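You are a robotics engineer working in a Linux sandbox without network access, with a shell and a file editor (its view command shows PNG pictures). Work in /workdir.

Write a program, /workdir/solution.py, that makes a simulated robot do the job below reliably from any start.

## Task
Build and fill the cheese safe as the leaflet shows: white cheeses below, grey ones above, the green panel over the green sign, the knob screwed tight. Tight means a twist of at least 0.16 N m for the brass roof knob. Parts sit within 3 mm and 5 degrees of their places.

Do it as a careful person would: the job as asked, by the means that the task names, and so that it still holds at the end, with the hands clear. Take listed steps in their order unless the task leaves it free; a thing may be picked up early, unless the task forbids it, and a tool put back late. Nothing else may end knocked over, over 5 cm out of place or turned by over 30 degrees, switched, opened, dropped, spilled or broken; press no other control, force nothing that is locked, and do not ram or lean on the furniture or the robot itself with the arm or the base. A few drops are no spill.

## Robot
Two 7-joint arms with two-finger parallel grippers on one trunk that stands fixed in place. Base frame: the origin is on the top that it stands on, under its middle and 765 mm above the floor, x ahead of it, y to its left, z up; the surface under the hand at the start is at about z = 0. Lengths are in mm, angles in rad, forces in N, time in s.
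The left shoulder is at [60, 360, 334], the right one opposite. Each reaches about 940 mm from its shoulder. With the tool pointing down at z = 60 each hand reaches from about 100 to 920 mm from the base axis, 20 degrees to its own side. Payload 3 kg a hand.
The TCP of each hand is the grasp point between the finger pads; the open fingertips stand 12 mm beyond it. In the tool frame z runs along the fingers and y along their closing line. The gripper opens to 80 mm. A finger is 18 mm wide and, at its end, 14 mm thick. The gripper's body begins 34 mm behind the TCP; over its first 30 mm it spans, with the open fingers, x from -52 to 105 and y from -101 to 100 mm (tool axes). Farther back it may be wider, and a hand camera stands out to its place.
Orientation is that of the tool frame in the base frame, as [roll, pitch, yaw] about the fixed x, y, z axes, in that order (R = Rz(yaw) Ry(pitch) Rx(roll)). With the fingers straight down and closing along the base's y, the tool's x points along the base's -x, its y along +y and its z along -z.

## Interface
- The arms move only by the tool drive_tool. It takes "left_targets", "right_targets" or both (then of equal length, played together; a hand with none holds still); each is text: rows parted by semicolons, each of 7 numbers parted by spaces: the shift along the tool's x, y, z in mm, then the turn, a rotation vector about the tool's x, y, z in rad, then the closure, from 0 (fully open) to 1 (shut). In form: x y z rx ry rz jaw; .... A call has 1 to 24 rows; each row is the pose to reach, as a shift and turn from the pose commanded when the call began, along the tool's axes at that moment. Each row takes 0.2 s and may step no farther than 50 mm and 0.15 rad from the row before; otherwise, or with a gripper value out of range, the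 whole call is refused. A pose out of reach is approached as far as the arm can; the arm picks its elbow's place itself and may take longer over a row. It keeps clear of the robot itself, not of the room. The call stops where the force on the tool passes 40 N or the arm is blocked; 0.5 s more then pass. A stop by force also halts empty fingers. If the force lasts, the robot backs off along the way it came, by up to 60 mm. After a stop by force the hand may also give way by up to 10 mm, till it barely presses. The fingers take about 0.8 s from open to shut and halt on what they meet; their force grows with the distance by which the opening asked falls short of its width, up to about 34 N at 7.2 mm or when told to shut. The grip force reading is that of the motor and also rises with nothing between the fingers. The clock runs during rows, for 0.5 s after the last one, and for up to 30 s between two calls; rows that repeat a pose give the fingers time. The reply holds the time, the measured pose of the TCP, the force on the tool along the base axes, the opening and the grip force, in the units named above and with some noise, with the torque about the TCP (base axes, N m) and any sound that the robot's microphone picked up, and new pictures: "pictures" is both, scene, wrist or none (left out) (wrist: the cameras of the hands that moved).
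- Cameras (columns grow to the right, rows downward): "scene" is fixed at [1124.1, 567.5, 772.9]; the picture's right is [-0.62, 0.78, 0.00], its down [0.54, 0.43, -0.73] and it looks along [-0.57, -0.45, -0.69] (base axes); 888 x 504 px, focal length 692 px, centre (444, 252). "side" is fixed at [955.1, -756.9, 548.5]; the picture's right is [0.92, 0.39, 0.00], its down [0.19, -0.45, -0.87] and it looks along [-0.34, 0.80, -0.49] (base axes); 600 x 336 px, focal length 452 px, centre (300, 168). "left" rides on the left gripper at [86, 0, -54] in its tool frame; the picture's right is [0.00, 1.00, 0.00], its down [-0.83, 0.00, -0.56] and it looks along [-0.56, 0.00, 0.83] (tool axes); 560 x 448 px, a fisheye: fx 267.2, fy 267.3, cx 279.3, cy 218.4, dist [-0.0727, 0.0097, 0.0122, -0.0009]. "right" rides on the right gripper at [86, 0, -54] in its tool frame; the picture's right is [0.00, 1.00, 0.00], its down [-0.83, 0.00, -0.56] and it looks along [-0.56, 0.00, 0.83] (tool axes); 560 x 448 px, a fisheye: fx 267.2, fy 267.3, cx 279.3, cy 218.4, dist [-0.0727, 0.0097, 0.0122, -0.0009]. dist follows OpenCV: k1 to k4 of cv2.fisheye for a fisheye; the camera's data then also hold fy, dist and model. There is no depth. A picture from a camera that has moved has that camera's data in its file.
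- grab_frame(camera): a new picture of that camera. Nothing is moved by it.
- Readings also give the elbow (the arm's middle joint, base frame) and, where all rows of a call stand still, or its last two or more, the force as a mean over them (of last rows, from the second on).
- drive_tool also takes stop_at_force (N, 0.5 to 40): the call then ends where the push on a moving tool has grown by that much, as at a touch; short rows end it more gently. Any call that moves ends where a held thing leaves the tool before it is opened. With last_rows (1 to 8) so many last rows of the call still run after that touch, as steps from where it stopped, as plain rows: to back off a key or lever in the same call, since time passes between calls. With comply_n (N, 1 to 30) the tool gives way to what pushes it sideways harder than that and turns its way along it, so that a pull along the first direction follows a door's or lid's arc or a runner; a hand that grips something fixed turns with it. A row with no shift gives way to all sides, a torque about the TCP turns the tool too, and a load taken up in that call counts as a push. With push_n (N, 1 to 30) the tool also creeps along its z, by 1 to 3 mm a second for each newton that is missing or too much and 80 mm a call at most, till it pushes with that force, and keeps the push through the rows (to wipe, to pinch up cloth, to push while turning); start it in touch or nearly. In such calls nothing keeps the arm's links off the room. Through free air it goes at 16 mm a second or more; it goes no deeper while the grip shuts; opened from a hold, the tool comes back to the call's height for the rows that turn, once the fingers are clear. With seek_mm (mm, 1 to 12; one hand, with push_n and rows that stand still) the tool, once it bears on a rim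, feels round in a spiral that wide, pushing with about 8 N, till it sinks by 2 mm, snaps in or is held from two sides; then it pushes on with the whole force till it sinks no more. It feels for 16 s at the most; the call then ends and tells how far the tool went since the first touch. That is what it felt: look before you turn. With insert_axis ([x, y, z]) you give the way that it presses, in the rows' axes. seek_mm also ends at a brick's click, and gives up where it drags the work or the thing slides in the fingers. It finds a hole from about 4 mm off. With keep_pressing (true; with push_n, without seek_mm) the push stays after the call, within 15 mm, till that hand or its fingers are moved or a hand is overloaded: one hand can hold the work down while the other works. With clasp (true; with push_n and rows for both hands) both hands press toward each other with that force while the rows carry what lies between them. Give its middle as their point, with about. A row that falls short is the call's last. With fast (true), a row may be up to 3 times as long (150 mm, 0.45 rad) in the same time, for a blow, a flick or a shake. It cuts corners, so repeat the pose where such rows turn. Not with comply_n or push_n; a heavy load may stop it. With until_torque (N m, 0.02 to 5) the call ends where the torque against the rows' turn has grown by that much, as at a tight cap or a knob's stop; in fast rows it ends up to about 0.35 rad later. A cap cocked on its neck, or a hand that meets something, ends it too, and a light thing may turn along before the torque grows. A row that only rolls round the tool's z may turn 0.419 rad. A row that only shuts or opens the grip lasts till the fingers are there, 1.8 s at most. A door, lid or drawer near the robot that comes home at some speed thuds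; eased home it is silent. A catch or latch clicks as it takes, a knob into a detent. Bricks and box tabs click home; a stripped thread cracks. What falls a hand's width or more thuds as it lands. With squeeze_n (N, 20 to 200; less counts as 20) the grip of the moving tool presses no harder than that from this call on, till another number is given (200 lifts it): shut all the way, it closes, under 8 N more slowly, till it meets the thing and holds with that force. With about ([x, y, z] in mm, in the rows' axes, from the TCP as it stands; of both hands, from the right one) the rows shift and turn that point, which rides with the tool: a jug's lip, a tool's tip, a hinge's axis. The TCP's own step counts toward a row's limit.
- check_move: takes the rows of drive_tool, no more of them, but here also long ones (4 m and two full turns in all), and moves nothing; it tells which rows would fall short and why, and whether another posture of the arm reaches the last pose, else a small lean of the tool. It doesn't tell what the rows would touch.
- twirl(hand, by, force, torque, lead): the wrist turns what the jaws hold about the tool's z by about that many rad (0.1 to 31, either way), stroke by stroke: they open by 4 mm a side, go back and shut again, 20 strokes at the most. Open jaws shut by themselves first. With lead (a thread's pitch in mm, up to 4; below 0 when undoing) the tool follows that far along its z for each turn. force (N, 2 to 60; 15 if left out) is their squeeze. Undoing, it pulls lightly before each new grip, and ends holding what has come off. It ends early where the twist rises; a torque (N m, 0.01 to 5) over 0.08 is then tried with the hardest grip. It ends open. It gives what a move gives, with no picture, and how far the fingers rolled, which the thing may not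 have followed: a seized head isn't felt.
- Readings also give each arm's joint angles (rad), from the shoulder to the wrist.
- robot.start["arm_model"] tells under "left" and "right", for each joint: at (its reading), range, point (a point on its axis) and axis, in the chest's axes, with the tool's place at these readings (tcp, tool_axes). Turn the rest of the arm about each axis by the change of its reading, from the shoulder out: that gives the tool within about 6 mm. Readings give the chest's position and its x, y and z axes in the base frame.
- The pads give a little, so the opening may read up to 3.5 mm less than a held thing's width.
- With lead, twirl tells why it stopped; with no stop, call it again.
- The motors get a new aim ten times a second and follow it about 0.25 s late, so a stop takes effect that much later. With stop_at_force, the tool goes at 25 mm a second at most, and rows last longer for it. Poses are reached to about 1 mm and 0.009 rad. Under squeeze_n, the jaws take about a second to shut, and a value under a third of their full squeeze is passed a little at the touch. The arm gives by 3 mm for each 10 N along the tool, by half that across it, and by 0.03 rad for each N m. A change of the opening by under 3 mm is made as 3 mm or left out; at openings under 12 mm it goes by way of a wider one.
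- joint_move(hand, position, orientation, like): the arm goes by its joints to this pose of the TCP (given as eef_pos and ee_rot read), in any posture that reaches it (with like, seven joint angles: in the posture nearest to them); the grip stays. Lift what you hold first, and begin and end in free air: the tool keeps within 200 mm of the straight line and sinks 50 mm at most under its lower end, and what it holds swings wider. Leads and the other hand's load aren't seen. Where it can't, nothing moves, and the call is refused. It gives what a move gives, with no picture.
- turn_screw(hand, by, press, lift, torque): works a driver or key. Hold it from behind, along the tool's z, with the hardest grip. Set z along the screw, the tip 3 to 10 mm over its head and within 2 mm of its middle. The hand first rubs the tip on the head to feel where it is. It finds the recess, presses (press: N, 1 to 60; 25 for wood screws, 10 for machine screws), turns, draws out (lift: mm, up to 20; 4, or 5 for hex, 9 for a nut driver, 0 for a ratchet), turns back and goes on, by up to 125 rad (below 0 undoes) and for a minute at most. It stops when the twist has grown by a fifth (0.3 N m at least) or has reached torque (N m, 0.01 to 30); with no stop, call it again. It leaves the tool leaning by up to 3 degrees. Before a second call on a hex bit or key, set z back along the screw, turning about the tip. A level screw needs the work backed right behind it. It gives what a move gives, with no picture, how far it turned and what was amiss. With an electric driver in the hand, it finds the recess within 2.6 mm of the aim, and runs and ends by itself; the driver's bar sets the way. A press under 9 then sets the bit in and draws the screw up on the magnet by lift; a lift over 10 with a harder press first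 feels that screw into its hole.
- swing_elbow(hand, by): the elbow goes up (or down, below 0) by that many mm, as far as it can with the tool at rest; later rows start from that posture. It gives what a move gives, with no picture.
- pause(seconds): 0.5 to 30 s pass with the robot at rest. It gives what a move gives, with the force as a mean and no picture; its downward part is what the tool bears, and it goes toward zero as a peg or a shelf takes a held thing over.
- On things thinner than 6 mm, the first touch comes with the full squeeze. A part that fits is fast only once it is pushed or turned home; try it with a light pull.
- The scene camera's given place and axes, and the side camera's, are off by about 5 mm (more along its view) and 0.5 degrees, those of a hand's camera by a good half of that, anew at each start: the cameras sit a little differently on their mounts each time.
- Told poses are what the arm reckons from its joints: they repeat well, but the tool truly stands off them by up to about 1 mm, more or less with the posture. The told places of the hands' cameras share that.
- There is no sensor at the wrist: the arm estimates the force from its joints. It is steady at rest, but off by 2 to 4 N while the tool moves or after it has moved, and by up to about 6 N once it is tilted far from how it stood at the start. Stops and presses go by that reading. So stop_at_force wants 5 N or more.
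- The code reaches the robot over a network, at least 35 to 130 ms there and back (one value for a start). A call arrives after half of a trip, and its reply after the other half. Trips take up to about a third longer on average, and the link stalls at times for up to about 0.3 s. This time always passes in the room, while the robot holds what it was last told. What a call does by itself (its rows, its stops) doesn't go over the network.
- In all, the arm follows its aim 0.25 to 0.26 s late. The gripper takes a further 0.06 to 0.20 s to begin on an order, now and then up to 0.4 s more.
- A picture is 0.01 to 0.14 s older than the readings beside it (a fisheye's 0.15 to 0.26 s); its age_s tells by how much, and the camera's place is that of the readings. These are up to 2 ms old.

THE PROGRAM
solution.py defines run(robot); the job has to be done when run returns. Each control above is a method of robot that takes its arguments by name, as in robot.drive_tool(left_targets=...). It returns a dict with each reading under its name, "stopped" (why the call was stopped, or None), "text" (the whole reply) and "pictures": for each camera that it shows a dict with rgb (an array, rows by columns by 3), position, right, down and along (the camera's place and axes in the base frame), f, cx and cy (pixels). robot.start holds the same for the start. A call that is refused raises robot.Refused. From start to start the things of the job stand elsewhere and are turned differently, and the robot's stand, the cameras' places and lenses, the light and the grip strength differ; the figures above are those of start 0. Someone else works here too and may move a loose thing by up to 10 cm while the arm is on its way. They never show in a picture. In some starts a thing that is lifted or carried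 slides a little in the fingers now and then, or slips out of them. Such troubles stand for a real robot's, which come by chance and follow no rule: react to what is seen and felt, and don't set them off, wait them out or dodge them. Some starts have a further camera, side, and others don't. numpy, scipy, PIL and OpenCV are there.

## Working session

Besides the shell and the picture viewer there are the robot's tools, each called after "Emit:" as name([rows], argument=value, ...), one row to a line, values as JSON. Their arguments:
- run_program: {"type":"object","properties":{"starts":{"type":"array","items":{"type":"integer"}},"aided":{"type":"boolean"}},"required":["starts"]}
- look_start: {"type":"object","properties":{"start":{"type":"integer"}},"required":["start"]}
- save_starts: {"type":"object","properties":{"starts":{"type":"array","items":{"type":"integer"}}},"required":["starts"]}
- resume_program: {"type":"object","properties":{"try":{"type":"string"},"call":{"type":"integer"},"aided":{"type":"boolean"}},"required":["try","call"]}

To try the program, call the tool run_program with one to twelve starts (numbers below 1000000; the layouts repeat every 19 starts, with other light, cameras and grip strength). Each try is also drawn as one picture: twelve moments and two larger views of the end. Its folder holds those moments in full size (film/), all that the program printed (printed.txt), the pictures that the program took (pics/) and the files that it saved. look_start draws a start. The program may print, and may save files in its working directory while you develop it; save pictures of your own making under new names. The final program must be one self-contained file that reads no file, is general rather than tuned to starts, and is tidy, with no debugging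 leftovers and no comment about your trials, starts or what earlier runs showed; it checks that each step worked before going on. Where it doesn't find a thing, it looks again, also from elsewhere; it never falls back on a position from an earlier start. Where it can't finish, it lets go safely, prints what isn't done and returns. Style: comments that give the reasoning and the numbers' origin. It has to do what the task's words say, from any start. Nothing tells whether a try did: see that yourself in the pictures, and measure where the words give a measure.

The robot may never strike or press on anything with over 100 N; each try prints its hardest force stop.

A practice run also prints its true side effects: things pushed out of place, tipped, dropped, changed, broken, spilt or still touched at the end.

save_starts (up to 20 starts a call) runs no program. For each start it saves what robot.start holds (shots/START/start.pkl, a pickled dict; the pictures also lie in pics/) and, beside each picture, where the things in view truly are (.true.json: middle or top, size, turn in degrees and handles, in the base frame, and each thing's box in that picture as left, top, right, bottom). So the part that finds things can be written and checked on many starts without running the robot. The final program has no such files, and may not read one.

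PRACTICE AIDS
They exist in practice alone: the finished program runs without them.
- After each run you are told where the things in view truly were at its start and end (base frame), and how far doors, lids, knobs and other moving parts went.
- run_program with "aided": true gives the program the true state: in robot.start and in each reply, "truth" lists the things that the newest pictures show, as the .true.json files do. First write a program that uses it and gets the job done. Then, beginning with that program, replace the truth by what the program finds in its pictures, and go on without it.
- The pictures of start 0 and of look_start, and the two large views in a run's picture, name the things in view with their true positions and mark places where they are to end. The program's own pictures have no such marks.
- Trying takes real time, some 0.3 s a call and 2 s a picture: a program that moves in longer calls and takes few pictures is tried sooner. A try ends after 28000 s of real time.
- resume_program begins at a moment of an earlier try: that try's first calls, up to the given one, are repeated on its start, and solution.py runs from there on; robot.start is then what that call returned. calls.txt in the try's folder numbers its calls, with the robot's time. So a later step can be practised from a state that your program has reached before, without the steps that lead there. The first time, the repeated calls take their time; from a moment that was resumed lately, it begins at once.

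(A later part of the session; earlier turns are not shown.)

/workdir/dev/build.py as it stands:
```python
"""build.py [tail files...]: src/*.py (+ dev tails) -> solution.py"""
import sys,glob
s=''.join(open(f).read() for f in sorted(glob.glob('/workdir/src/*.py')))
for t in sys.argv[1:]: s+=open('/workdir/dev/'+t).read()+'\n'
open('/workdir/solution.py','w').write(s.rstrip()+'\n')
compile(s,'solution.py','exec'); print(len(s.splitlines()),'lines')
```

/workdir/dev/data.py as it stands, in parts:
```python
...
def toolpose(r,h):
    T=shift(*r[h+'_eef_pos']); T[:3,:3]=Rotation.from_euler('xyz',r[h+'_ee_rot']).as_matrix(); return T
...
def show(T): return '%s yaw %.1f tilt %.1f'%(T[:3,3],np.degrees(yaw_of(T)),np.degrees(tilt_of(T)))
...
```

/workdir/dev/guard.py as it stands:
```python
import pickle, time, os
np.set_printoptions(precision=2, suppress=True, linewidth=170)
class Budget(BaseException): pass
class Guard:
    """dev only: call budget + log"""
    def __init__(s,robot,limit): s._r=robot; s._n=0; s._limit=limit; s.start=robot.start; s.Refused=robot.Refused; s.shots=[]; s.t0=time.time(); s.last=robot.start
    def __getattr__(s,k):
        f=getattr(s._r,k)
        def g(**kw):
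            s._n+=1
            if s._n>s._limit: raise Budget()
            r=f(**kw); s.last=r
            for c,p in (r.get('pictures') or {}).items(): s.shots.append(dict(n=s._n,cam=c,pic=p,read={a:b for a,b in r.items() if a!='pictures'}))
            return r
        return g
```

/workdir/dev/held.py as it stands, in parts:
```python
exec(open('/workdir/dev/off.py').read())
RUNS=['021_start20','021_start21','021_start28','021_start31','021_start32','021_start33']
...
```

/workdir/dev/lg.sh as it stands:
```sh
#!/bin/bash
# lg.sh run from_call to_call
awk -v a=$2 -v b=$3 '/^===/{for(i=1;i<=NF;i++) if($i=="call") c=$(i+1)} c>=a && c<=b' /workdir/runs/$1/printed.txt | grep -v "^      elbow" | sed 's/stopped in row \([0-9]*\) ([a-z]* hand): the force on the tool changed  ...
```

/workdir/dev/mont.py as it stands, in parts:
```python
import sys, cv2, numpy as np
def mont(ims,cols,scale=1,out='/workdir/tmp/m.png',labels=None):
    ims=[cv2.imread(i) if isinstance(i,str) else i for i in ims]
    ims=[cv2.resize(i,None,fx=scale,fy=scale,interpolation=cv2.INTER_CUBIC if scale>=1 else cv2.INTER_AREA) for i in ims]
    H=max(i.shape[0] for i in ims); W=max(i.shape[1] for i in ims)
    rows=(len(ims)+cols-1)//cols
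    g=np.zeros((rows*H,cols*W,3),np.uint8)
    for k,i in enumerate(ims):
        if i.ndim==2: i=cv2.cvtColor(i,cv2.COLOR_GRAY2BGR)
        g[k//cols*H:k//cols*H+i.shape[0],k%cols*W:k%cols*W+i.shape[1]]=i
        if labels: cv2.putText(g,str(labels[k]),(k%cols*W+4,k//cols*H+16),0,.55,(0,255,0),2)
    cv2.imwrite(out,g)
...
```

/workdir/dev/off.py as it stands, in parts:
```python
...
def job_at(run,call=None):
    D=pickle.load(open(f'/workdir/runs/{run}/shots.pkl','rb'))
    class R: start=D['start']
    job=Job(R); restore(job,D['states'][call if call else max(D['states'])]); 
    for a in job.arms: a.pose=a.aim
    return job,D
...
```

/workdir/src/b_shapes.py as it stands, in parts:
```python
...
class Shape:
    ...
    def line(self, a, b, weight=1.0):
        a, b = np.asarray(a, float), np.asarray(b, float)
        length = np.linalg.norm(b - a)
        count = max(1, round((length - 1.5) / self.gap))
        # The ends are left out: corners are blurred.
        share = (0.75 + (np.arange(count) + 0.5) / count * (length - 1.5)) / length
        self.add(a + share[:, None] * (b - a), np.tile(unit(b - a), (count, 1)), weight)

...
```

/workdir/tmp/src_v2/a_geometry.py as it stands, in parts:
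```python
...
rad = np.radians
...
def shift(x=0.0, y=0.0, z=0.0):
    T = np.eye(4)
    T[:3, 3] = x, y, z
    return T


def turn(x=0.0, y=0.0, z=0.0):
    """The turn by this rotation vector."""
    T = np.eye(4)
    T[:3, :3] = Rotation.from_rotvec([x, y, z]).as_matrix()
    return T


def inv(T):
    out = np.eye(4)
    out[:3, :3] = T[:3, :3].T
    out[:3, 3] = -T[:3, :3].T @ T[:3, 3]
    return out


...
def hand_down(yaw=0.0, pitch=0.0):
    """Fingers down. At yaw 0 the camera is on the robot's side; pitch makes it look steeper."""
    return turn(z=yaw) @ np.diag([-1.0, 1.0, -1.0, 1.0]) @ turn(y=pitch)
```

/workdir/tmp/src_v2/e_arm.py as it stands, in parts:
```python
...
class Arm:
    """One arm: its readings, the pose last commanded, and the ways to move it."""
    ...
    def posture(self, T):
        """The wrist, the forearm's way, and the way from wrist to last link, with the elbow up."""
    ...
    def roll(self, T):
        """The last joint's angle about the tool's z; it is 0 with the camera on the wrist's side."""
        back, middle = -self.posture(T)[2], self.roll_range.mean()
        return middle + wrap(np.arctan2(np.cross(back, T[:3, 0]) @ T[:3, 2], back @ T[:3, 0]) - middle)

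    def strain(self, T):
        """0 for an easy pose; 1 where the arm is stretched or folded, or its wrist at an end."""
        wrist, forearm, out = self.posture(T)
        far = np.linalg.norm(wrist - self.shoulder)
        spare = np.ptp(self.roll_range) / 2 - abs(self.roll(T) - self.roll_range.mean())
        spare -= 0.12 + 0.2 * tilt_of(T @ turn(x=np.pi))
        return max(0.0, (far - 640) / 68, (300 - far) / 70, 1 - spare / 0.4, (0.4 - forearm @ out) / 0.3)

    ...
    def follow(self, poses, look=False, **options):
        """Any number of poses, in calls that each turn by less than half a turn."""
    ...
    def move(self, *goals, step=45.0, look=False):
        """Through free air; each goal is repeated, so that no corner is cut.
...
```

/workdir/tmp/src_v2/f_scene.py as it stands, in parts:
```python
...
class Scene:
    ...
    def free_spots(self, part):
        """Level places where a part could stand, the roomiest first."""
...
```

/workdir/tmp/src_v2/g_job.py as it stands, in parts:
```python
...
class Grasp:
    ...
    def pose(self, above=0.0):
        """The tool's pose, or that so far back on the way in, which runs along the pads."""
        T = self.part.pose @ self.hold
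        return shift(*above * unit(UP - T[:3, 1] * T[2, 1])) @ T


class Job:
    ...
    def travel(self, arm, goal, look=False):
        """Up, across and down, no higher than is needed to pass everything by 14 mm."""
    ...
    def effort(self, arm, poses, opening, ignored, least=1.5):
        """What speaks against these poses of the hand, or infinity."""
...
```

```bash
cd /workdir && bash dev/lg.sh 021_start21 296 325 150 | grep -v safe; bash dev/lg.sh 021_start28 350 352 150 | grep -v safe | head -24;  bash dev/lg.sh 021_start28 470 476 150 | grep -v safe| head -22
```

```text
=== advance plain panel call 324 t 700 real 827
plan plain panel for seat left [447.3 413.4 8.] yaw 88.8 tilt 0.0 hand .5] yaw -91.2 tilt 0.0 open 22 cost 1.2
 look 0.74 [-0.5 -0.1 0.] [0. 0. 0.1]
 look 0.70 [0.2 -0.2 0.] [0. 0. -0.1]
 between 0.73 [-0.7 0.4 0.] [0.3 0.3 -0.2]
 grip 5.1 43.7 [-1.2 1.1 -2.3]
 held 0.73 [-0. 0.5 -0.] [0.5 -0.2 -0.] free 0.77 [-0. 0.4 1.7] [0.1 -0.3 -0.1]
 held 0.71 [-0.1 0.3 0.] [-0.2 1. -0.3] SLID 0.89 [0.2 0.1 -4.2] [-0. 0. -0.]
 held 0.88 [-0.1 -0. -0.] [-0. 0. 0.] free 0.88 [-0. -0. 0.1] [-0. 0. 0.]
 settled [-0.8 0.1 96.8] [0.1 -0.2 -0.2]
 stop: touch r8 short [-0.5 -1.5 4.9] [0.1 -0.2 -0.2] F [-1.2 -2.2 -2.6] T [0.21, -0.15, 0.07] 
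 down: h 0.5 [-1.2 -2.2 -2.6]
 check 0.78 free 0.84 [1.7 -3. 1.3] [-2.1 -0.6 -0.2]
=== advance plain panel call 472 t 992 real 1178
plan plain panel for seat left [397.4 412.3 8.] yaw 88.2 tilt 0.0 hand .5] yaw 88.2 tilt 15.0 open 22 cost 3.8
 look 0.73 [-0.5 1.2 0.] [0. 0. 0.6]
 look 0.62 [0. 0.3 0.] [0. 0. -0.]
 between 0.64 [-2.2 -0. 0.] [-0.1 1.4 -0.]
 grip 5.6 28.7 [-0.7 -1.3 3.3]
 held 0.53 [-0.6 -0.2 0.] [-0.3 -0.2 0.1] SLID 0.69 [3.9 -5.3 3.8] [-3.5 -3. 0.]
 held 0.70 [0.1 0.2 -0.] [0.2 -0.3 0.] SLID 0.79 [8.2 -0.2 -0.9] [-0.2 -6. -0.1]
 held 0.83 [-0.7 -0. 0.] [-0. 0.3 0.] free 0.83 [2.9 -0.2 0.5] [-0.1 -0.8 0.]
 settled [0.6 -0.1 96.6] [0.1 0.1 0.1]
 stop: touch r6 short [1. 0.1 75.6] [0.1 0.3 0.1] F [0.2 -2.6 1.2] T [0.06, -0.04, -0.21] 
 down: h 80.8 [0.2 -2.6 1.2]
 held 0.69 [-1.3 -1.5 0.] [-0.8 0.7 0.7] free 0.72 [-7.5 -1.2 5.7] [-0.6 4.6 0.6]
 settled [-0. -0.4 96.7] [-0.4 -0. -0.]
 stop: touch r6 short [-1.6 -0.6 74.7] [-0.4 -0. -0.] F [0.3 -0.5 -0.8] T [-0.19, 0.14, -0.04] 
 down: h 78.1 [0.3 -0.5 -0.8]
 held 0.58 [-0.6 -1.3 0.] [-0.8 -0.5 0.8] free 0.62 [0.9 -1.2 6.5] [-0.7 0.4 0.8]
 settled [-0.9 -0.4 97.3] [0.2 0.1 -0.3]
 stop: touch r7 short [-0.1 0.4 71.] [0.3 0.1 -0.3] F [0.1 -1.6 1.5] T [-0.02, -0.14, -0.26] 
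 down: h 73.8 [0.1 -1.6 1.5]
 held 0.40 [-0.4 -2.1 0.] [-1.3 0.6 0.8] SLID 0.51 [3.4 -2.1 10.3] [-1.4 -1.5 1.3]
 settled [0.7 0.1 96.7] [-0.2 -0.5 -0.1]
```

```bash
cd /workdir && for r in 21 28 32 33 31; do echo "--- $r"; grep -h "looking again\|While\|^done" runs/021_start$r/printed.txt | cut -c1-110 | uniq -c | head -20; done; (bash dev/lg.sh 021_start21 110 125 210; bash dev/lg.sh 021_start21 345 360 210; bash dev/lg.sh 021_start28 50 66 210; bash dev/lg.sh 021_start28 148 190 210) | grep "plan\|stop:\|slipped\|found\|gone\|===\|tried\|held"
```

```text
--- 21
      1 grey cheese: the grey cheese slipped out of the fingers; looking again.
      1 green panel: the green panel slipped out of the fingers; looking again.
      1 roof: there is no free way for the right hand; looking again.
      1 roof: the safe is not where it was; looking again.
      1 done 16/16 real 1394 ['the grey cheese slipped out of the fingers@122', 'the green panel slipped out of the fi
--- 28
      1 white cheese: the white cheese slipped out of the fingers; looking again.
      2 grey cheese: the grey cheese slipped out of the fingers; looking again.
      1 plain panel: the plain panel is not where it was; looking again.
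      1 plain panel: the plain panel does not go in; looking again.
      2 plain panel: the plain panel is not in the hand as it was; looking again.
      3 plain panel: the left arm did not arrive (out of reach); looking again.
      5 plain panel: row 1 steps farther than a row can; nothing moved; looking again.
      1 While clearing up: the left arm did not arrive (out of reach).
      1 While clearing up: row 1 steps farther than a row can; nothing moved.
      1 done 12/16 real 1514 ['the white cheese slipped out of the fingers@64', 'the grey cheese slipped out of the fi
--- 32
      1 roof: the safe is not where it was; looking again.
      1 done 16/16 real 1227 ['the safe is not where it was@348']
--- 33
      1 grey cheese: the grey cheese is not where it was; looking again.
      1 grey cheese: a plain panel nearby is not where it was; looking again.
      1 plain panel: there is no free way for the left hand; looking again.
      1 roof: no roof can be reached; looking again.
      1 roof: there is no free way for the right hand; looking again.
      1 roof: the safe is not where it was; looking again.
      1 done 16/16 real 1424 ['the grey cheese is not where it was@114', 'a plain panel nearby is not where it was@151
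--- 31
     10 grey cheese: there is no free spot for the plain panel; looking again.
      1 While clearing up: there is no free spot for the plain panel.
      1 done 5/16 real 549 ['there is no free spot for the plain panel@132', 'there is no free spot for the plain pane
=== advance grey cheese call 112 t 244 real 268
plan grey cheese for seat left [603.7 246.1 8.] yaw -0.1 tilt 0.0 hand 5] yaw -75.1 tilt 45.0 open 56 cost 6.9
 stop: stopped in row 6 (left hand): the held thing left the tool; the commanded pose is now the measured one short [-1.6 -1.1 -0.] [0. 0.1 -0.2] F [1.5 1.4 -3.3] T [0.28, 0.14, -0.08] 
grey cheese: the grey cheese slipped out of the fingers; looking again.
=== take_stock call 122 t 268 real 294
 tried [0.4]
 found cheese [603.9 246.1 8.] yaw -0.0 tilt 0.0 1.13
=== advance green panel call 345 t 747 real 880
plan green panel for seat left [607.5 409.4 8.] yaw 88.9 tilt 0.0 hand .5] yaw -91.1 tilt 0.0 open 22 cost 0.4
 stop: stopped in row 6 (left hand): the held thing left the tool; the commanded pose is now the measured one short [-1.4 1.4 -0.4] [-0.2 0.1 0.] F [-1. 0.8 -2.1] T [-0.16, -0.07, -0.1] 
green panel: the green panel slipped out of the fingers; looking again.
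=== take_stock call 355 t 766 real 895
 tried [0.34 0.23 0.28 0.74 0.33]
=== advance white cheese call 51 t 111 real 126
plan white cheese for seat left [612.2 240.9 8.] yaw 0.0 tilt 0.0 hand 5] yaw -45.0 tilt 38.0 open 56 cost 6.2
 held 0.82 [0.5 0.1 -0.] [-0.2 0.1 -0.] free 0.84 [0.4 0. -0.5] [0. 1.4 0.]
 stop: stopped in row 6 (left hand): the held thing left the tool; the commanded pose is now the measured one short [74.4 215.9 -0.3] [0.1 0.3 36.3] F [1.3 -0.9 -1.] T [0.03, 0.17, -0.31] 
white cheese: the white cheese slipped out of the fingers; looking again.
=== take_stock call 64 t 138 real 154
 tried [0.42]
 found cheese [612.9 101.5 0.] yaw -0.0 tilt 0.0 1.46
=== advance grey cheese call 148 t 311 real 340
plan grey cheese for seat left [554.5 246.5 8.] yaw -0.0 tilt 0.0 hand] yaw -105.0 tilt 45.0 open 56 cost 6.7
 stop: stopped in row 7 (left hand): the held thing left the tool; the commanded pose is now the measured one short [-0.2 -0.3 0.] [-0.2 -0.1 -0.] F [1.1 -0.8 -1.7] T [0.39, 0.06, -0.22] 
grey cheese: the grey cheese slipped out of the fingers; looking again.
=== take_stock call 160 t 334 real 362
 tried [0.36]
 found cheese [551.5 246.5 8.] yaw -0.0 tilt 0.0 1.18
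=== advance grey cheese call 179 t 367 real 394
plan grey cheese for seat left [551.5 246.5 8.] yaw -0.0 tilt 0.0 hand 5] yaw -75.0 tilt 45.0 open 56 cost 6.7
 held 0.40 [0.8 0.9 0.] [0.3 0.5 0.] SLID 0.51 [1.4 -0.9 -2.9] [-2.9 -2.4 -0.1]
 stop: stopped in row 7 (left hand): the held thing left the tool; the commanded pose is now the measured one short [20.8 140.9 0.8] [18.5 4.4 -96.8] F [0.1 -1.2 -1.1] T [0.16, 0.07, -0.42] 
grey cheese: the grey cheese slipped out of the fingers; looking again.
=== take_stock call 188 t 393 real 422
 tried [0.43]
 found cheese [612.1 223.1 8.] yaw -0.0 tilt 0.0 1.17
```

```bash
cd /workdir && bash dev/lg.sh 021_start31 0 0 150 | grep found; bash dev/lg.sh 021_start31 120 140 150 | head -12; cat > tmp/v1.py <<'EOF'
exec(open('/workdir/dev/off.py').read())
ims=[]
for n in (12,2,9,13,17,4):
    im=cv2.imread(f'/workdir/shots/{n}/pics/000_scene.png'); cv2.putText(im,str(n),(5,30),0,1,(0,0,255),2); ims.append(im)
cv2.imwrite('tmp/m.png',np.vstack([np.hstack(ims[k:k+2]) for k in (0,2,4)]))
EOF
python tmp/v1.py
```

```text
 found rack [566.5 347.5 0.] yaw -1.3 tilt 0.0 0.98
 found roof [412.4 -318.3 7.6] yaw 52.9 tilt 3.1 1.09
 found shelf [654.1 -337.3 8.2] yaw 88.8 tilt 1.8 1.11
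 found dish [684.9 -213.1 8.] yaw 172.8 tilt 0.0 1.03
 found knob [585.2 -164. 8.] yaw 21.8 tilt 0.0 1.17
 found cheese [524.3 248.2 8.] yaw 0.0 tilt 0.0 1.45
 found cheese [684.2 244.8 8.] yaw -0.0 tilt 0.0 1.45
 found cheese [604.2 246.5 8.] yaw -0.1 tilt 0.0 1.15
 found cheese [490.8 418.5 8.] yaw -0.0 tilt 0.0 1.01
 found tray [553.2 -262.5 0.] yaw 178.8 tilt 0.0 1.18
=== advance grey cheese call 123 t 262 real 311
plan plain panel None left [447.8 414.1 8.] yaw 88.9 tilt 0.0 hand .5] yaw -91.1 tilt 0.0 open 22 cost 1.2
 look 0.80 [-0.3 -0.7 0.] [-0. 0. -0.2]
 look 0.77 [-0.1 -0.1 0.] [0. 0. -0.]
 between 0.71 [0.1 2.6 0.] [1.3 0.1 -0.1]
 grip 5.4 28.5 [-0.7 -0.2 0.2]
 held 0.73 [0.1 1.1 0.] [0.6 0. -0.6] SLID 0.84 [0.2 1. 3.5] [-0.2 -0.1 -0.5]
grey cheese: there is no free spot for the plain panel; looking again.
=== take_stock call 132 t 287 real 342
=== advance grey cheese call 140 t 303 real 363
grey cheese: there is no free spot for the plain panel; looking again.
=== take_stock call 140 t 303 real 363
```

View /workdir/tmp/m.png

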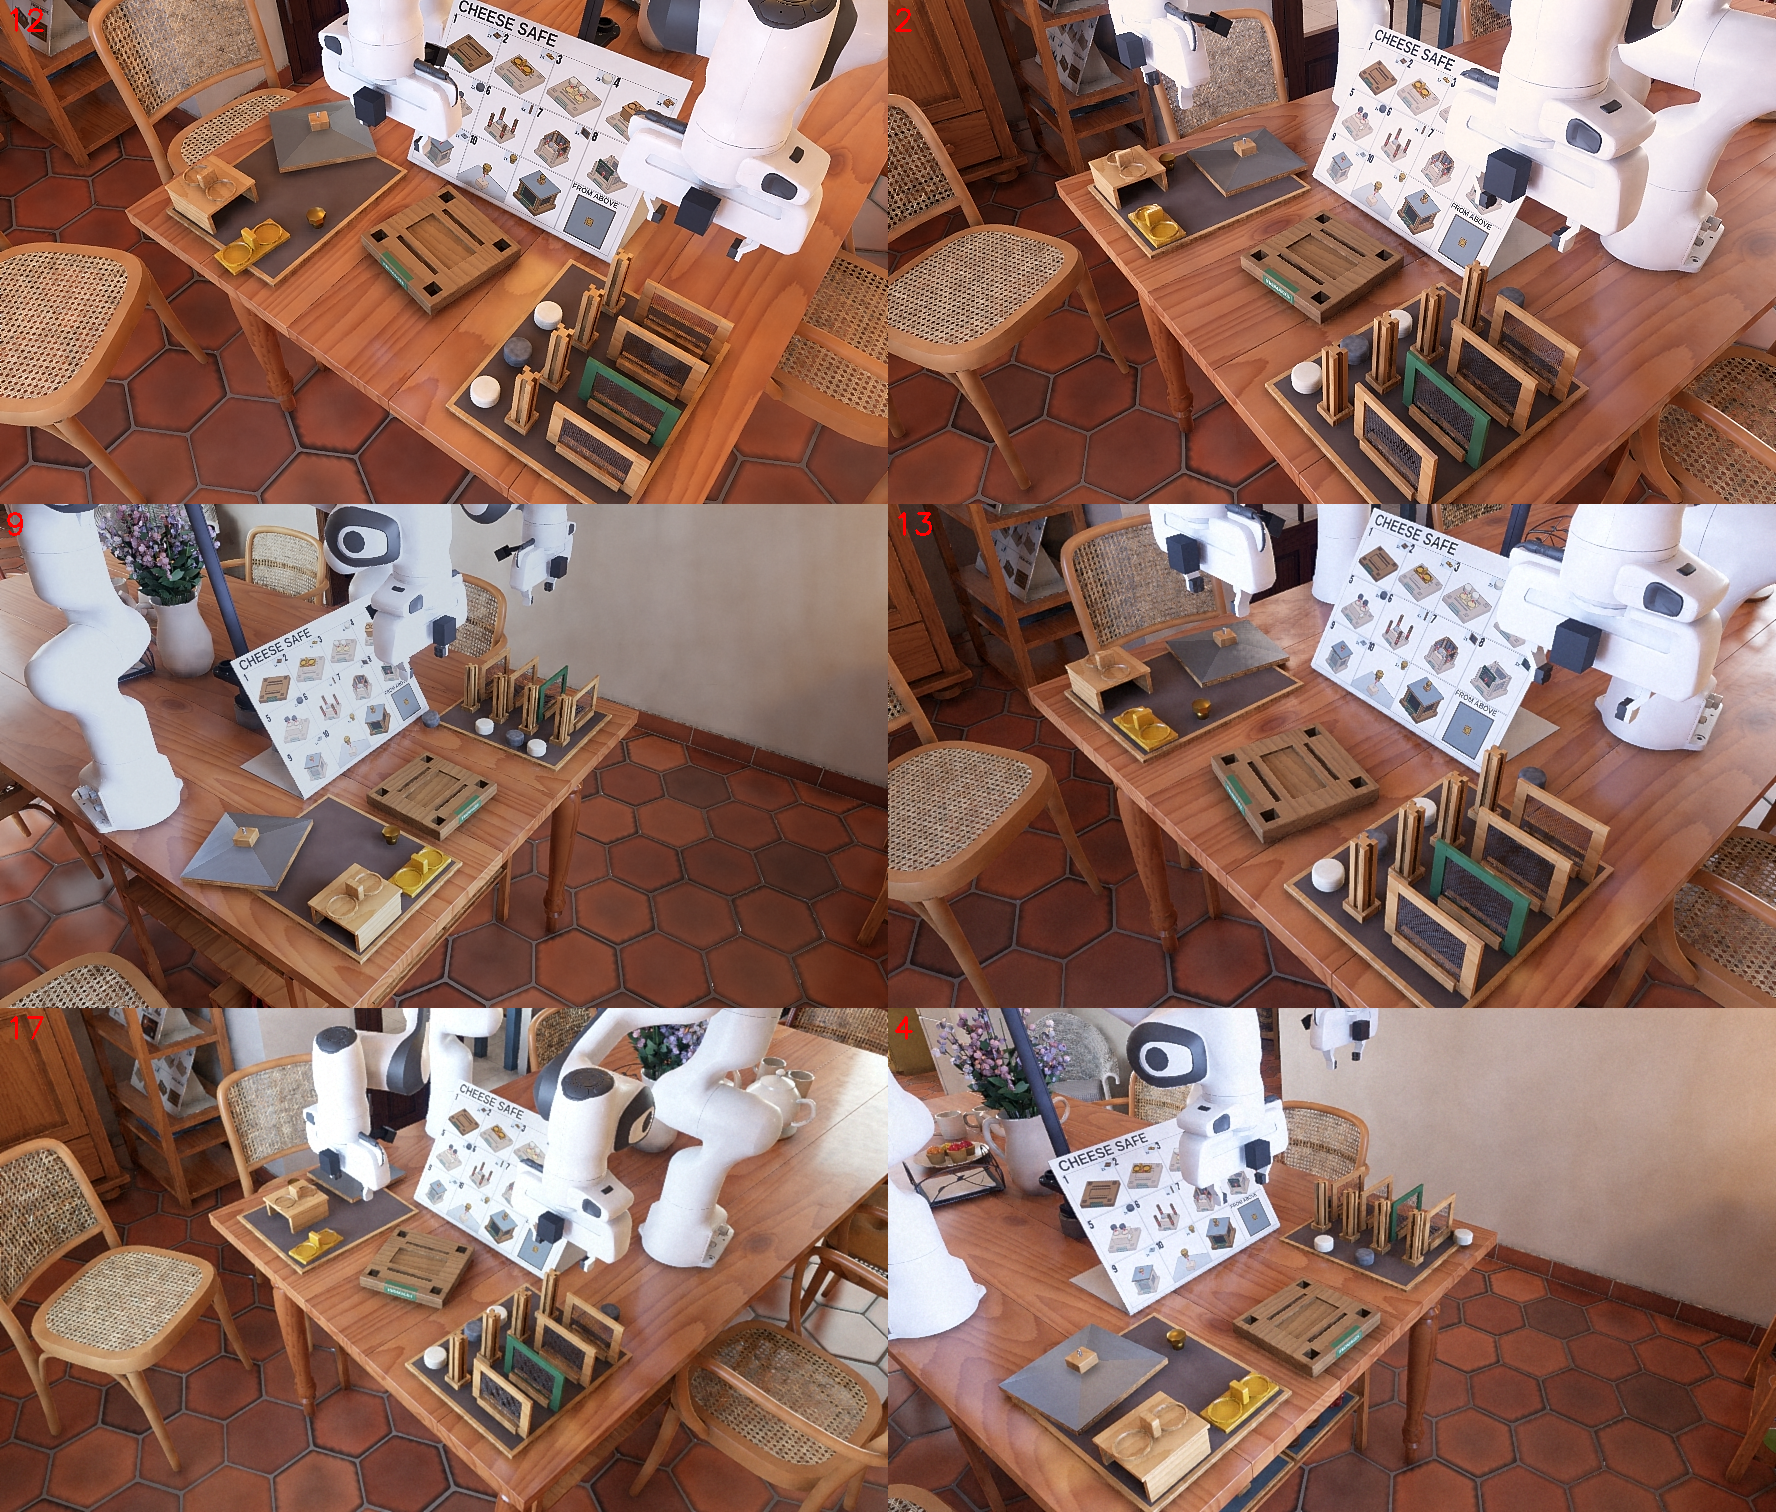

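```bash
cd /workdir && cat > tmp/v1.py <<'EOF'
exec(open('/workdir/dev/off.py').read())
job,D=job_at('021_start31',132)
sc=job.scene; arm=job.left; part=arm.held; hold=inv(arm.in_hand)
for t in sc.things: print(t.name,show(t.pose))
spots=sc.free_spots(part); print(len(spots))
turns = [turn(z=k * np.pi / 6) for k in range(12)]
for spot in spots[:40]:
    E=[(job.effort(arm,[shift(z=z)@spot@T@hold for z in (0,20,60)],arm.width+12,[part]),max(arm.strain(shift(z=z)@spot@T@hold) for z in (0,60))) for T in turns]
    print(spot[:3,3],np.round(min(E),2))
job,D=job_at('021_start20',375)
arm=job.left
g=shift(650,-180,8)@turn(z=rad(150))@inv(arm.in_hand)
for z in (0,20,60,100): 
    T=shift(z=z)@g; print(z,T[:3,3],arm.strain(T),np.linalg.norm(arm.posture(T)[0]-arm.shoulder),arm.roll(T))
print(arm.shoulder, D['start']['arm_model']['left']['range'])
EOF
python tmp/v1.py
```

```text
base [505.7  34.3   0.1] yaw 75.3 tilt 0.0
leaflet [364.4  58.7   0. ] yaw -0.3 tilt 0.0
rack [566.5 347.5   0. ] yaw -1.3 tilt 0.0
post [445.6 310.3   8. ] yaw -1.6 tilt 0.0
plain panel [447.4 414.1  36.8] yaw 88.2 tilt 0.2
post [525.7 308.    8. ] yaw -3.8 tilt 0.0
plain panel [528.1 411.8   8. ] yaw 88.5 tilt 0.0
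post [605.5 306.4   8. ] yaw -1.7 tilt 0.0
green panel [609.  410.1   8. ] yaw 88.8 tilt 0.0
post [685.8 304.7   8. ] yaw -2.5 tilt 0.0
plain panel [687.6 408.6   8. ] yaw 88.8 tilt 0.0
roof [ 412.4 -318.3    7.6] yaw 52.9 tilt 3.1
shelf [505.7  34.3  23.1] yaw 75.3 tilt 0.0
dish [505.7  34.3  23.1] yaw -104.7 tilt 0.0
knob [ 585.2 -164.     8. ] yaw 21.8 tilt 0.0
white cheese [513.4  63.3  31.1] yaw -179.7 tilt 0.0
white cheese [498.1   5.3  31.1] yaw -44.7 tilt 0.0
grey cheese [498.1   5.2  74.1] yaw -14.7 tilt 0.0
grey cheese [490.8 418.5   8. ] yaw -0.0 tilt 0.0
tray [ 553.2 -262.5    0. ] yaw 178.8 tilt 0.0
16
[ 650. -340.    8.] [ inf 2.74]
[ 650. -280.    8.] [ inf 2.08]
[ 650. -320.    8.] [ inf 2.51]
[ 650. -300.    8.] [ inf 2.29]
[ 650. -260.    8.] [ inf 1.86]
[ 630. -340.    8.] [ inf 2.55]
[ 630. -280.    8.] [ inf 1.88]
[ 630. -320.    8.] [ inf 2.32]
[ 630. -300.    8.] [inf 2.1]
[ 630. -260.    8.] [ inf 1.66]
[ 670. -220.    8.] [ inf 1.65]
[ 650. -240.    8.] [ inf 1.65]
[ 610. -260.    8.] [ inf 1.46]
[ 610. -340.    8.] [ inf 2.37]
[ 670. -200.    8.] [ inf 1.45]
[ 610. -280.    8.] [ inf 1.68]
0 [ 668.32 -192.6    88.97] 0.6721878632748044 685.7087747026867 -0.23240145508564947
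20 [ 668.32 -192.6   108.97] 0.6469110270229855 683.989949837563 -0.2309139571339296
60 [ 668.32 -192.6   148.97] 0.6220490220803269 682.2993335014622 -0.22766802419373056
100 [ 668.32 -192.6   188.97] 0.6316238648638546 682.9504228107421 -0.22420263881146862
[ 60.07 359.99 334.1 ] [[-2.86234, 2.86234], [-1.72788, 1.72788], [-2.86234, 2.86234], [0.10472, 3.03687], [-2.86234, 2.86234], [-0.57596, 3.12414], [-3.64774, 2.07694]]
```

```bash
cd /workdir && cat > tmp/v1.py <<'EOF'
exec(open('/workdir/dev/off.py').read())
job,D=job_at('021_start20',375)
for s in D['shots']:
    if s['n']>=375 and s['cam']=='left' and 'state' in s:
        print(s['n'],toolpose(s['read'],'left')[:3,3],s['state']['arms']['left'][0][:3,3],s['read']['left_joint angles'],s['read']['text'][:260].replace('\n',' | '))
for n in (380,397,412,430,447): 
    st=D['states'][n]; print(n,show(st['arms']['left'][0]@inv(hand_down())))
job,D=job_at('021_start28')
for n in sorted(D['states']):
    if n>520: st=D['states'][n]; print(n,show(st['arms']['left'][0]@inv(hand_down())),'|',show(st['arms']['right'][0]@inv(hand_down())))
EOF
python tmp/v1.py;  bash dev/lg.sh 021_start28 521 700 200 | head -50
```

```text
429 [ 649.2 -193.2  113.8] [ 649.2 -193.2  113.8] [0.576, 0.993, 0.269, 1.208, -0.384, 0.716, 0.41] clock: 933.5 | left_eef_pos: [649.2, -193.2, 113.8] | left_ee_rot: [-3.124, 0.274, 2.599] | left_wrist_force: [-0.9, 0.6, 10.2] | left_mean force: [-0.87, 0.73, 10.09] | left_wrist_torque: [0.03, 0.1, 0.03] | left_opening: 6.0 | left_finger_force: 31.1 | left_joint angles: [0
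446 [ 673.7 -183.6  112.5] [ 672.81 -182.35  109.38] [0.625, 1.063, 0.211, 1.052, -0.473, 0.838, 0.963] clock: 980.9 | left_eef_pos: [673.7, -183.6, 112.5] | left_ee_rot: [-3.115, 0.293, 3.117] | left_wrist_force: [0.5, 2.1, 4.1] | left_mean force: [0.41, 2.03, 4.05] | left_wrist_torque: [-0.04, -0.2, 0.07] | left_opening: 6.0 | left_finger_force: 30.7 | left_joint angles: [0.6
462 [ 652.5 -183.2  111.5] [ 652.56 -182.4   109.47] [0.73, 0.977, 0.054, 1.197, -0.328, 0.752, 0.942] clock: 1024.0 | left_eef_pos: [652.5, -183.2, 111.5] | left_ee_rot: [-3.115, 0.297, 3.117] | left_wrist_force: [0.5, 0.5, 3.9] | left_mean force: [0.35, 0.61, 3.66] | left_wrist_torque: [-0.03, -0.22, 0.08] | left_opening: 6.0 | left_finger_force: 31.2 | left_joint angles: [0
479 [ 627.7 -201.2  110.9] [ 627.27 -202.61  109.67] [0.588, 1.004, 0.232, 1.168, 0.082, 0.813, -0.955] clock: 1069.5 | left_eef_pos: [627.7, -201.2, 110.9] | left_ee_rot: [-3.115, 0.305, 1.545] | left_wrist_force: [0.1, 0.0, 2.0] | left_mean force: [0.2, 0.24, 1.72] | left_wrist_torque: [0.0, -0.17, 0.06] | left_opening: 6.0 | left_finger_force: 30.9 | left_joint angles: [0.58
496 [ 646.9 -203.7  110.1] [ 647.03 -203.77  109.96] [0.583, 1.08, 0.241, 1.028, 0.065, 0.876, -0.962] clock: 1114.9 | left_eef_pos: [646.9, -203.7, 110.1] | left_ee_rot: [-3.117, 0.311, 1.541] | left_wrist_force: [-1.4, 0.1, 1.2] | left_mean force: [-1.28, 0.16, 1.06] | left_wrist_torque: [-0.02, -0.24, 0.0] | left_opening: 6.0 | left_finger_force: 31.0 | left_joint angles: [
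501 [ 653.3 -170.   111.2] [ 652.93 -170.13  110.31] [0.972, 1.047, -0.307, 1.091, -0.058, 0.922, 1.354] clock: 1126.2 | left_eef_pos: [653.3, -170.0, 111.2] | left_ee_rot: [-3.121, 0.328, -2.644] | left_wrist_force: [0.9, -0.3, 0.5] | left_mean force: [0.8, -0.21, 0.46] | left_wrist_torque: [-0.04, -0.03, 0.0] | left_opening: 6.0 | left_finger_force: 31.1 | left_joint angles: [
505 [ 653.  -169.9  154.9] [ 653.4 -171.1  154.8] [0.976, 0.979, -0.311, 1.1, -0.066, 0.981, 1.34] clock: 1132.4 | left_eef_pos: [653.0, -169.9, 154.9] | left_ee_rot: [-3.122, 0.328, -2.644] | left_wrist_force: [-0.2, 1.0, 1.3] | left_mean force: [-0.41, 1.19, 1.1] | left_wrist_torque: [-0.16, -0.16, -0.07] | left_opening: 17.0 | left_finger_force: 0.1 | left_joint angles:
380 [ 668.7 -193.3  116.9] yaw -31.3 tilt 15.7
397 [ 660.8 -200.3  115.9] yaw -61.3 tilt 15.3
412 [ 640.3 -201.2  115. ] yaw -61.2 tilt 16.0
430 [ 651.3 -195.1  113.2] yaw -31.4 tilt 17.2
447 [ 675.2 -185.1  112.1] yaw -1.5 tilt 17.0
521 [515.7 -81.3 183.2] yaw -4.9 tilt 19.6 | [ 430. -420.  300.] yaw 0.0 tilt 0.0
533 [300. 680. 330.] yaw 0.0 tilt 0.0 | [ 660.2 -282.2  270. ] yaw 0.0 tilt 20.1
537 [512.7 -82.2 216.8] yaw 175.2 tilt 19.6 | [ 430. -420.  300.] yaw 0.0 tilt 0.0
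546 [300. 680. 330.] yaw 0.0 tilt 0.0 | [ 713.8 -203.1  270. ] yaw 28.6 tilt 20.1
551 [ 571.1 -301.   112.1] yaw 148.0 tilt 20.3 | [ 300. -680.  330.] yaw 0.0 tilt 0.0
562 [300. 680. 330.] yaw 0.0 tilt 0.0 | [ 621.7 -370.8  270. ] yaw -28.6 tilt 20.1
566 [ 549.1 -300.7  110.9] yaw 147.8 tilt 19.8 | [ 300. -680.  330.] yaw 0.0 tilt 0.0
577 [300. 680. 330.] yaw 0.0 tilt 0.0 | [ 660.2 -282.2  270. ] yaw 0.0 tilt 20.1
580 [476.8 -13.  232.8] yaw 124.9 tilt 17.5 | [ 300. -680.  330.] yaw 0.0 tilt 0.0
583 [476.9 -13.1 234.4] yaw 124.9 tilt 17.4 | [ 300. -680.  330.] yaw 0.0 tilt 0.0
586 [477.  -13.1 234.4] yaw 124.9 tilt 17.4 | [ 300. -680.  330.] yaw 0.0 tilt 0.0
589 [477.  -13.1 234.4] yaw 124.9 tilt 17.4 | [ 300. -680.  330.] yaw 0.0 tilt 0.0
592 [477.  -13.1 234.4] yaw 124.9 tilt 17.4 | [ 300. -680.  330.] yaw 0.0 tilt 0.0
=== take_stock call 521 t 1087 real 1291
=== advance plain panel call 533 t 1111 real 1323
 held 0.24 [1. 2.3 0.] [1.1 -0.9 -2.7] SLID 0.34 [9.7 -1.2 -4.6] [-0.9 -8.3 1.8]
plain panel: the plain panel is not in the hand as it was; looking again.
=== take_stock call 537 t 1124 real 1338
=== advance plain panel call 546 t 1144 real 1367
 aside plain panel [570. -300. 8.] yaw 150.0 tilt 0.0
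plain panel: the left arm did not arrive (out of reach); looking again.
=== take_stock call 551 t 1163 real 1391
=== advance plain panel call 562 t 1190 real 1423
 aside plain panel [550. -300. 8.] yaw 150.0 tilt 0.0
plain panel: the left arm did not arrive (out of reach); looking again.
=== take_stock call 566 t 1206 real 1443
=== advance plain panel call 577 t 1232 real 1475
 aside plain panel [550. -300. 8.] yaw 180.0 tilt 0.0
plain panel: the left arm did not arrive (out of reach); looking again.
=== take_stock call 580 t 1245 real 1490
plain panel: row 1 steps farther than a row can; nothing moved; looking again.
=== take_stock call 583 t 1247 real 1492
plain panel: row 1 steps farther than a row can; nothing moved; looking again.
=== take_stock call 586 t 1249 real 1495
plain panel: row 1 steps farther than a row can; nothing moved; looking again.
=== take_stock call 589 t 1251 real 1497
plain panel: row 1 steps farther than a row can; nothing moved; looking again.
=== take_stock call 592 t 1253 real 1499
plain panel: row 1 steps farther than a row can; nothing moved; looking again.
 aside plain panel [590. -280. 8.] yaw 150.0 tilt 0.0
 stop: touch r13 short [0. -0.1 52.4] [0. 0. 0.] F [-1. -1.2 3.2] T [0.11, 0.01, 0.03] 
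While clearing up: the left arm did not arrive (out of reach).
While clearing up: row 1 steps farther than a row can; nothing moved.
 
done 12/16 real 1514 ['the white cheese slipped out of the fingers@64', 'the grey cheese slipped out of the fingers@160', 'the grey cheese slipped out of the fingers@188', 'the plain panel is not wher
```

```bash
cd /workdir && sed -n '577,592p' runs/021_start28/calls.txt; cat > dev/t_far.py <<'EOF'
def run(robot):
    G=Guard(robot,60); a=Arm(G,'left'); b=Arm(G,'right')
    def tell(tag):
        r=a.reply; t=[l for l in r['text'].split('\n') if not l.startswith(('left_','right_','chest','clock'))]
        print(tag,'pose',show(a.pose@inv(hand_down())),'| aim',show(a.aim@inv(hand_down())),'| stopped',r['stopped'],'|',t,np.round(r['left_joint angles'],2))
    def go(poses,tag,**o):
        try: a.follow(poses,**o)
        except G.Refused as e: print(tag,'REFUSED',e)
        tell(tag)
    b.move(shift(300,-680,330)@hand_down())
    a.move(shift(600,360,300)@hand_down())
    go(a.line(a.aim,shift(950,360,300)@hand_down()),'far')
    go([a.aim],'stay')
    go(a.line(a.aim,shift(x=-100)@a.aim),'back 100')
    a.move(shift(600,360,300)@hand_down()); tell('home')
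    go([shift(600,360,300)@hand_down(y) for y in np.arange(0.13,2.8,0.13)],'roll')
    go([a.aim],'stay')
    go([shift(z=z)@a.aim for z in (10,20,30)],'up 30',stop_at_force=15)
    go([a.aim@turn(z=y) for y in np.arange(0.13,1,0.13)],'roll back')
    print(G.check_move(left_targets='0 0 0 0 0 -3 0')['text'][:600])
EOF
python dev/build.py guard.py t_far.py
```

```text
577 1231.5 s drive_tool
578 1237.6 s drive_tool
579 1244.5 s drive_tool
580 1245.4 s drive_tool
581 1246.2 s drive_tool
582 1247.2 s drive_tool
583 1248.0 s drive_tool
584 1249.0 s drive_tool
585 1249.9 s drive_tool
586 1250.8 s drive_tool
587 1251.7 s drive_tool
588 1252.7 s drive_tool
589 1253.5 s drive_tool
590 1254.5 s drive_tool
591 1255.3 s drive_tool
592 1256.5 s drive_tool
1757 lines
```

Emit:
run_program(starts=[0])

```text
start 0: the program crashed; ended at 7 s after 3 calls; force stops 0; side effects: none; picture: runs/022_start0/film.png
truly, at the start (base frame, mm): cheese safe base middle [538.0, 58.0, 14.0], turned 81.0 degrees; goat cheese dish middle [674.0, -198.0, 26.0], turned 89.0 degrees; cheese safe shelf middle [590.0, -337.0, 48.0], turned 15.0 degrees; white goat cheese middle [727.0, 245.0, 19.0], turned -154.0 degrees; white goat cheese middle [524.0, 248.0, 19.0], turned 89.0 degrees; ash goat cheese middle [604.0, 246.0, 19.0], turned 89.0 degrees; ash goat cheese middle [433.0, 206.0, 17.0], turned -44.0 degrees; grooved corner post middle [685.0, 304.0, 66.0], turned 89.0 degrees; grooved corner post middle [605.0, 306.0, 66.0], turned 89.0 degrees; grooved corner post middle [525.0, 308.0, 66.0], turned 89.0 degrees; grooved corner post middle [445.0, 310.0, 66.0], turned 89.0 degrees; plain gauze panel middle [447.0, 413.0, 55.0], turned 89.0 degrees; plain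 gauze panel middle [527.0, 412.0, 55.0], turned 89.0 degrees; plain gauze panel middle [687.0, 408.0, 55.0], turned 89.0 degrees; green gauze panel middle [607.0, 410.0, 55.0], turned 89.0 degrees; cheese safe roof middle [380.0, -273.0, 35.0], turned -4.0 degrees
truly, at the end (base frame, mm): cheese safe base middle [538.0, 58.0, 14.0], turned 81.0 degrees; goat cheese dish middle [674.0, -198.0, 26.0], turned 89.0 degrees; cheese safe shelf middle [590.0, -337.0, 48.0], turned 15.0 degrees; white goat cheese middle [727.0, 245.0, 19.0], turned -154.0 degrees; white goat cheese middle [524.0, 248.0, 19.0], turned 89.0 degrees; ash goat cheese middle [604.0, 246.0, 19.0], turned 89.0 degrees; ash goat cheese middle [433.0, 206.0, 17.0], turned -44.0 degrees; grooved corner post middle [685.0, 304.0, 66.0], turned 89.0 degrees; grooved corner post middle [605.0, 306.0, 66.0], turned 89.0 degrees; grooved corner post middle [525.0, 308.0, 66.0], turned 89.0 degrees; grooved corner post middle [445.0, 310.0, 66.0], turned 89.0 degrees; plain gauze panel middle [447.0, 413.0, 55.0], turned 89.0 degrees; plain gauze panel middle [527.0, 412.0, 55.0], turned 89.0 degrees; plain gauze panel middle [687.0, 408.0, 55.0], turned 89.0 degrees; green gauze panel middle [607.0, 410.0, 55.0], turned 89.0 degrees; cheese safe roof middle [380.0, -273.0, 35.0], turned -4.0 degrees
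Traceback (most recent call last):
  File "solution.py", line 1748, in run
    go(a.line(a.aim,shift(950,360,300)@hand_down()),'far')
    ~~^^^^^^^^^^^^^^^^^^^^^^^^^^^^^^^^^^^^^^^^^^^^^^^^^^^^
  File "solution.py", line 1745, in go
    tell(tag)
    ~~~~^^^^^
  File "solution.py", line 1741, in tell
    print(tag,'pose',show(a.pose@inv(hand_down())),'| aim',show(a.aim@inv(hand_down())),'| stopped',r['stopped'],'|',t,np.round(r['left_joint angles'],2))
                     ^^^^
NameError: name 'show' is not defined
```

```bash
cd /workdir && head -6 dev/t_dev.py > dev/helpers.py && python dev/build.py guard.py helpers.py t_far.py
```

```text
1764 lines
```

Emit:
run_program(starts=[0])

```text
start 0: the program ran to its end; ended at 24 s after 11 calls; force stops 0; side effects: none; picture: runs/023_start0/film.png
truly, at the start (base frame, mm): cheese safe base middle [538.0, 58.0, 14.0], turned 81.0 degrees; goat cheese dish middle [674.0, -198.0, 26.0], turned 89.0 degrees; cheese safe shelf middle [590.0, -337.0, 48.0], turned 15.0 degrees; white goat cheese middle [727.0, 245.0, 19.0], turned -154.0 degrees; white goat cheese middle [524.0, 248.0, 19.0], turned 89.0 degrees; ash goat cheese middle [604.0, 246.0, 19.0], turned 89.0 degrees; ash goat cheese middle [433.0, 206.0, 17.0], turned -44.0 degrees; grooved corner post middle [685.0, 304.0, 66.0], turned 89.0 degrees; grooved corner post middle [605.0, 306.0, 66.0], turned 89.0 degrees; grooved corner post middle [525.0, 308.0, 66.0], turned 89.0 degrees; grooved corner post middle [445.0, 310.0, 66.0], turned 89.0 degrees; plain gauze panel middle [447.0, 413.0, 55.0], turned 89.0 degrees; plain gauze panel middle [527.0, 412.0, 55.0], turned 89.0 degrees; plain gauze panel middle [687.0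, 408.0, 55.0], turned 89.0 degrees; green gauze panel middle [607.0, 410.0, 55.0], turned 89.0 degrees; cheese safe roof middle [380.0, -273.0, 35.0], turned -4.0 degrees
truly, at the end (base frame, mm): cheese safe base middle [538.0, 58.0, 14.0], turned 81.0 degrees; goat cheese dish middle [674.0, -198.0, 26.0], turned 89.0 degrees; cheese safe shelf middle [590.0, -337.0, 48.0], turned 15.0 degrees; white goat cheese middle [727.0, 245.0, 19.0], turned -154.0 degrees; white goat cheese middle [524.0, 248.0, 19.0], turned 89.0 degrees; ash goat cheese middle [604.0, 246.0, 19.0], turned 89.0 degrees; ash goat cheese middle [433.0, 206.0, 17.0], turned -44.0 degrees; grooved corner post middle [685.0, 304.0, 66.0], turned 89.0 degrees; grooved corner post middle [605.0, 306.0, 66.0], turned 89.0 degrees; grooved corner post middle [525.0, 308.0, 66.0], turned 89.0 degrees; grooved corner post middle [445.0, 310.0, 66.0], turned 89.0 degrees; plain gauze panel middle [447.0, 413.0, 55.0], turned 89.0 degrees; plain gauze panel middle [527.0, 412.0, 55.0], turned 89.0 degrees; plain gauze panel middle [687.0, 408.0, 55.0], turned 89.0 degrees; green gauze panel middle [607.0, 410.0, 55.0], turned 89.0 degrees; cheese safe roof middle [380.0, -273.0, 35.0], turned -4.0 degrees
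far pose [846.6 360.3 300. ] yaw -0.0 tilt 0.1 | aim [846.6 360.3 300. ] yaw -0.0 tilt 0.1 | stopped None | ['left hand out of reach, approached as far as the arm can: row 6 (row 6: the arm is stretched; short by 16.0 mm and 0.0 rad)', "left joints allow a turn about the tool's z of: [3.665, -2.094]"] [-0.01  1.08  0.03  0.45 -0.03  1.61  0.  ]
stay pose [846.6 360.3 300.2] yaw -0.0 tilt 0.1 | aim [846.6 360.3 300. ] yaw -0.0 tilt 0.1 | stopped None | ["left joints allow a turn about the tool's z of: [3.665, -2.094]"] [-0.01  1.08  0.03  0.45 -0.03  1.61  0.  ]
back 100 pose [746.5 360.2 300.1] yaw -0.0 tilt 0.2 | aim [746.6 360.3 300. ] yaw -0.0 tilt 0.1 | stopped None | ["left joints allow a turn about the tool's z of: [3.84, -2.269]"] [-0.01  0.45  0.02  1.52 -0.01  1.16  0.  ]
home pose [599.7 359.7 299.8] yaw -0.1 tilt 0.1 | aim [600. 360. 300.] yaw 0.0 tilt 0.0 | stopped None | ["left joints allow a turn about the tool's z of: [3.491, -1.92]"] [-0.02  0.01  0.02  2.14  0.    0.99  0.  ]
roll pose [599.8 359.3 300.2] yaw 156.9 tilt 0.2 | aim [600. 360. 300.] yaw 156.4 tilt 0.0 | stopped None | ["left joints allow a turn about the tool's z of: [6.283, 0.0]"] [ 1.38  1.06 -1.74  2.05  1.03  1.48  2.05]
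stay pose [599.8 359.1 300.1] yaw 156.6 tilt 0.2 | aim [600. 360. 300.] yaw 156.4 tilt 0.0 | stopped None | ["left joints allow a turn about the tool's z of: [6.283, 0.0]"] [ 1.38  1.06 -1.74  2.05  1.03  1.48  2.04]
up 30 pose [599.8 359.4 329.9] yaw 156.6 tilt 0.2 | aim [600. 360. 330.] yaw 156.4 tilt 0.0 | stopped None | ["left joints allow a turn about the tool's z of: [6.283, 0.0]"] [ 1.38  1.04 -1.79  2.01  1.    1.53  2.05]
roll back pose [600.  359.6 330. ] yaw 104.2 tilt 0.2 | aim [600. 360. 330.] yaw 104.3 tilt 0.0 | stopped None | ["left joints allow a turn about the tool's z of: [5.411, -1.047]"] [ 1.43  0.88 -1.75  2.03  0.87  1.41  1.21]
left hand would fall short: row 1 (row 1: joint 2, 7 at its end (1 is at the shoulder); short by 1.0 mm and 1.902 rad; another posture of the arm reaches the last pose)
```

```bash
cd /workdir && cat > tmp/v1.py <<'EOF'
exec(open('/workdir/dev/off.py').read())
job,D=job_at('021_start28',577)
arm=job.left
job.right.aim=job.right.pose=shift(300,-680,330)@hand_down()
goal=shift(z=20)@shift(550,-300,8)@turn(z=np.pi)@inv(arm.in_hand)
print(show(goal@inv(hand_down())),arm.roll(goal),arm.roll(arm.aim),arm.roll_range,arm.strain(goal))
def move(*goals,step=45,look=False):
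    for A,B in zip((arm.aim,)+goals,goals):
        print('leg')
        for T in arm.line(A,B,step)[::3]: print('   ',show(T@inv(hand_down())),'roll %.2f strain %.2f'%(arm.roll(T),arm.strain(T)))
    raise SystemExit
arm.move=move
job.travel(arm,goal)
EOF
python tmp/v1.py
```

```text
[ 548.7 -300.4  102.8] yaw 177.8 tilt 19.6 2.0294402435425605 0.9266449254615932 [ 3.65 -2.08] 0.6414414713997135
leg
    [307.8 649.4 325.7] yaw 5.5 tilt 0.9 roll 0.77 strain 0.00
    [331.1 557.4 312.8] yaw 21.9 tilt 3.8 roll 0.29 strain 0.00
    [354.4 465.5 300. ] yaw 38.4 tilt 6.5 roll -0.22 strain 0.11
    [377.7 373.6 287.1] yaw 54.9 tilt 9.1 roll -0.75 strain 0.32
    [401.  281.7 274.3] yaw 71.5 tilt 11.5 roll -1.27 strain 0.28
    [424.4 189.8 261.4] yaw 88.1 tilt 13.7 roll -1.76 strain 0.62
    [447.7  97.9 248.5] yaw 104.8 tilt 15.6 roll -2.25 strain 1.86
    [471.    5.9 235.7] yaw 121.6 tilt 17.2 roll 3.52 strain 1.14
    [494.3 -86.  222.8] yaw 138.4 tilt 18.4 roll 3.00 strain 0.00
    [ 517.6 -177.9  209.9] yaw 155.3 tilt 19.2 roll 2.54 strain 0.00
    [ 540.9 -269.8  197.1] yaw 172.2 tilt 19.6 roll 2.17 strain 0.16
```

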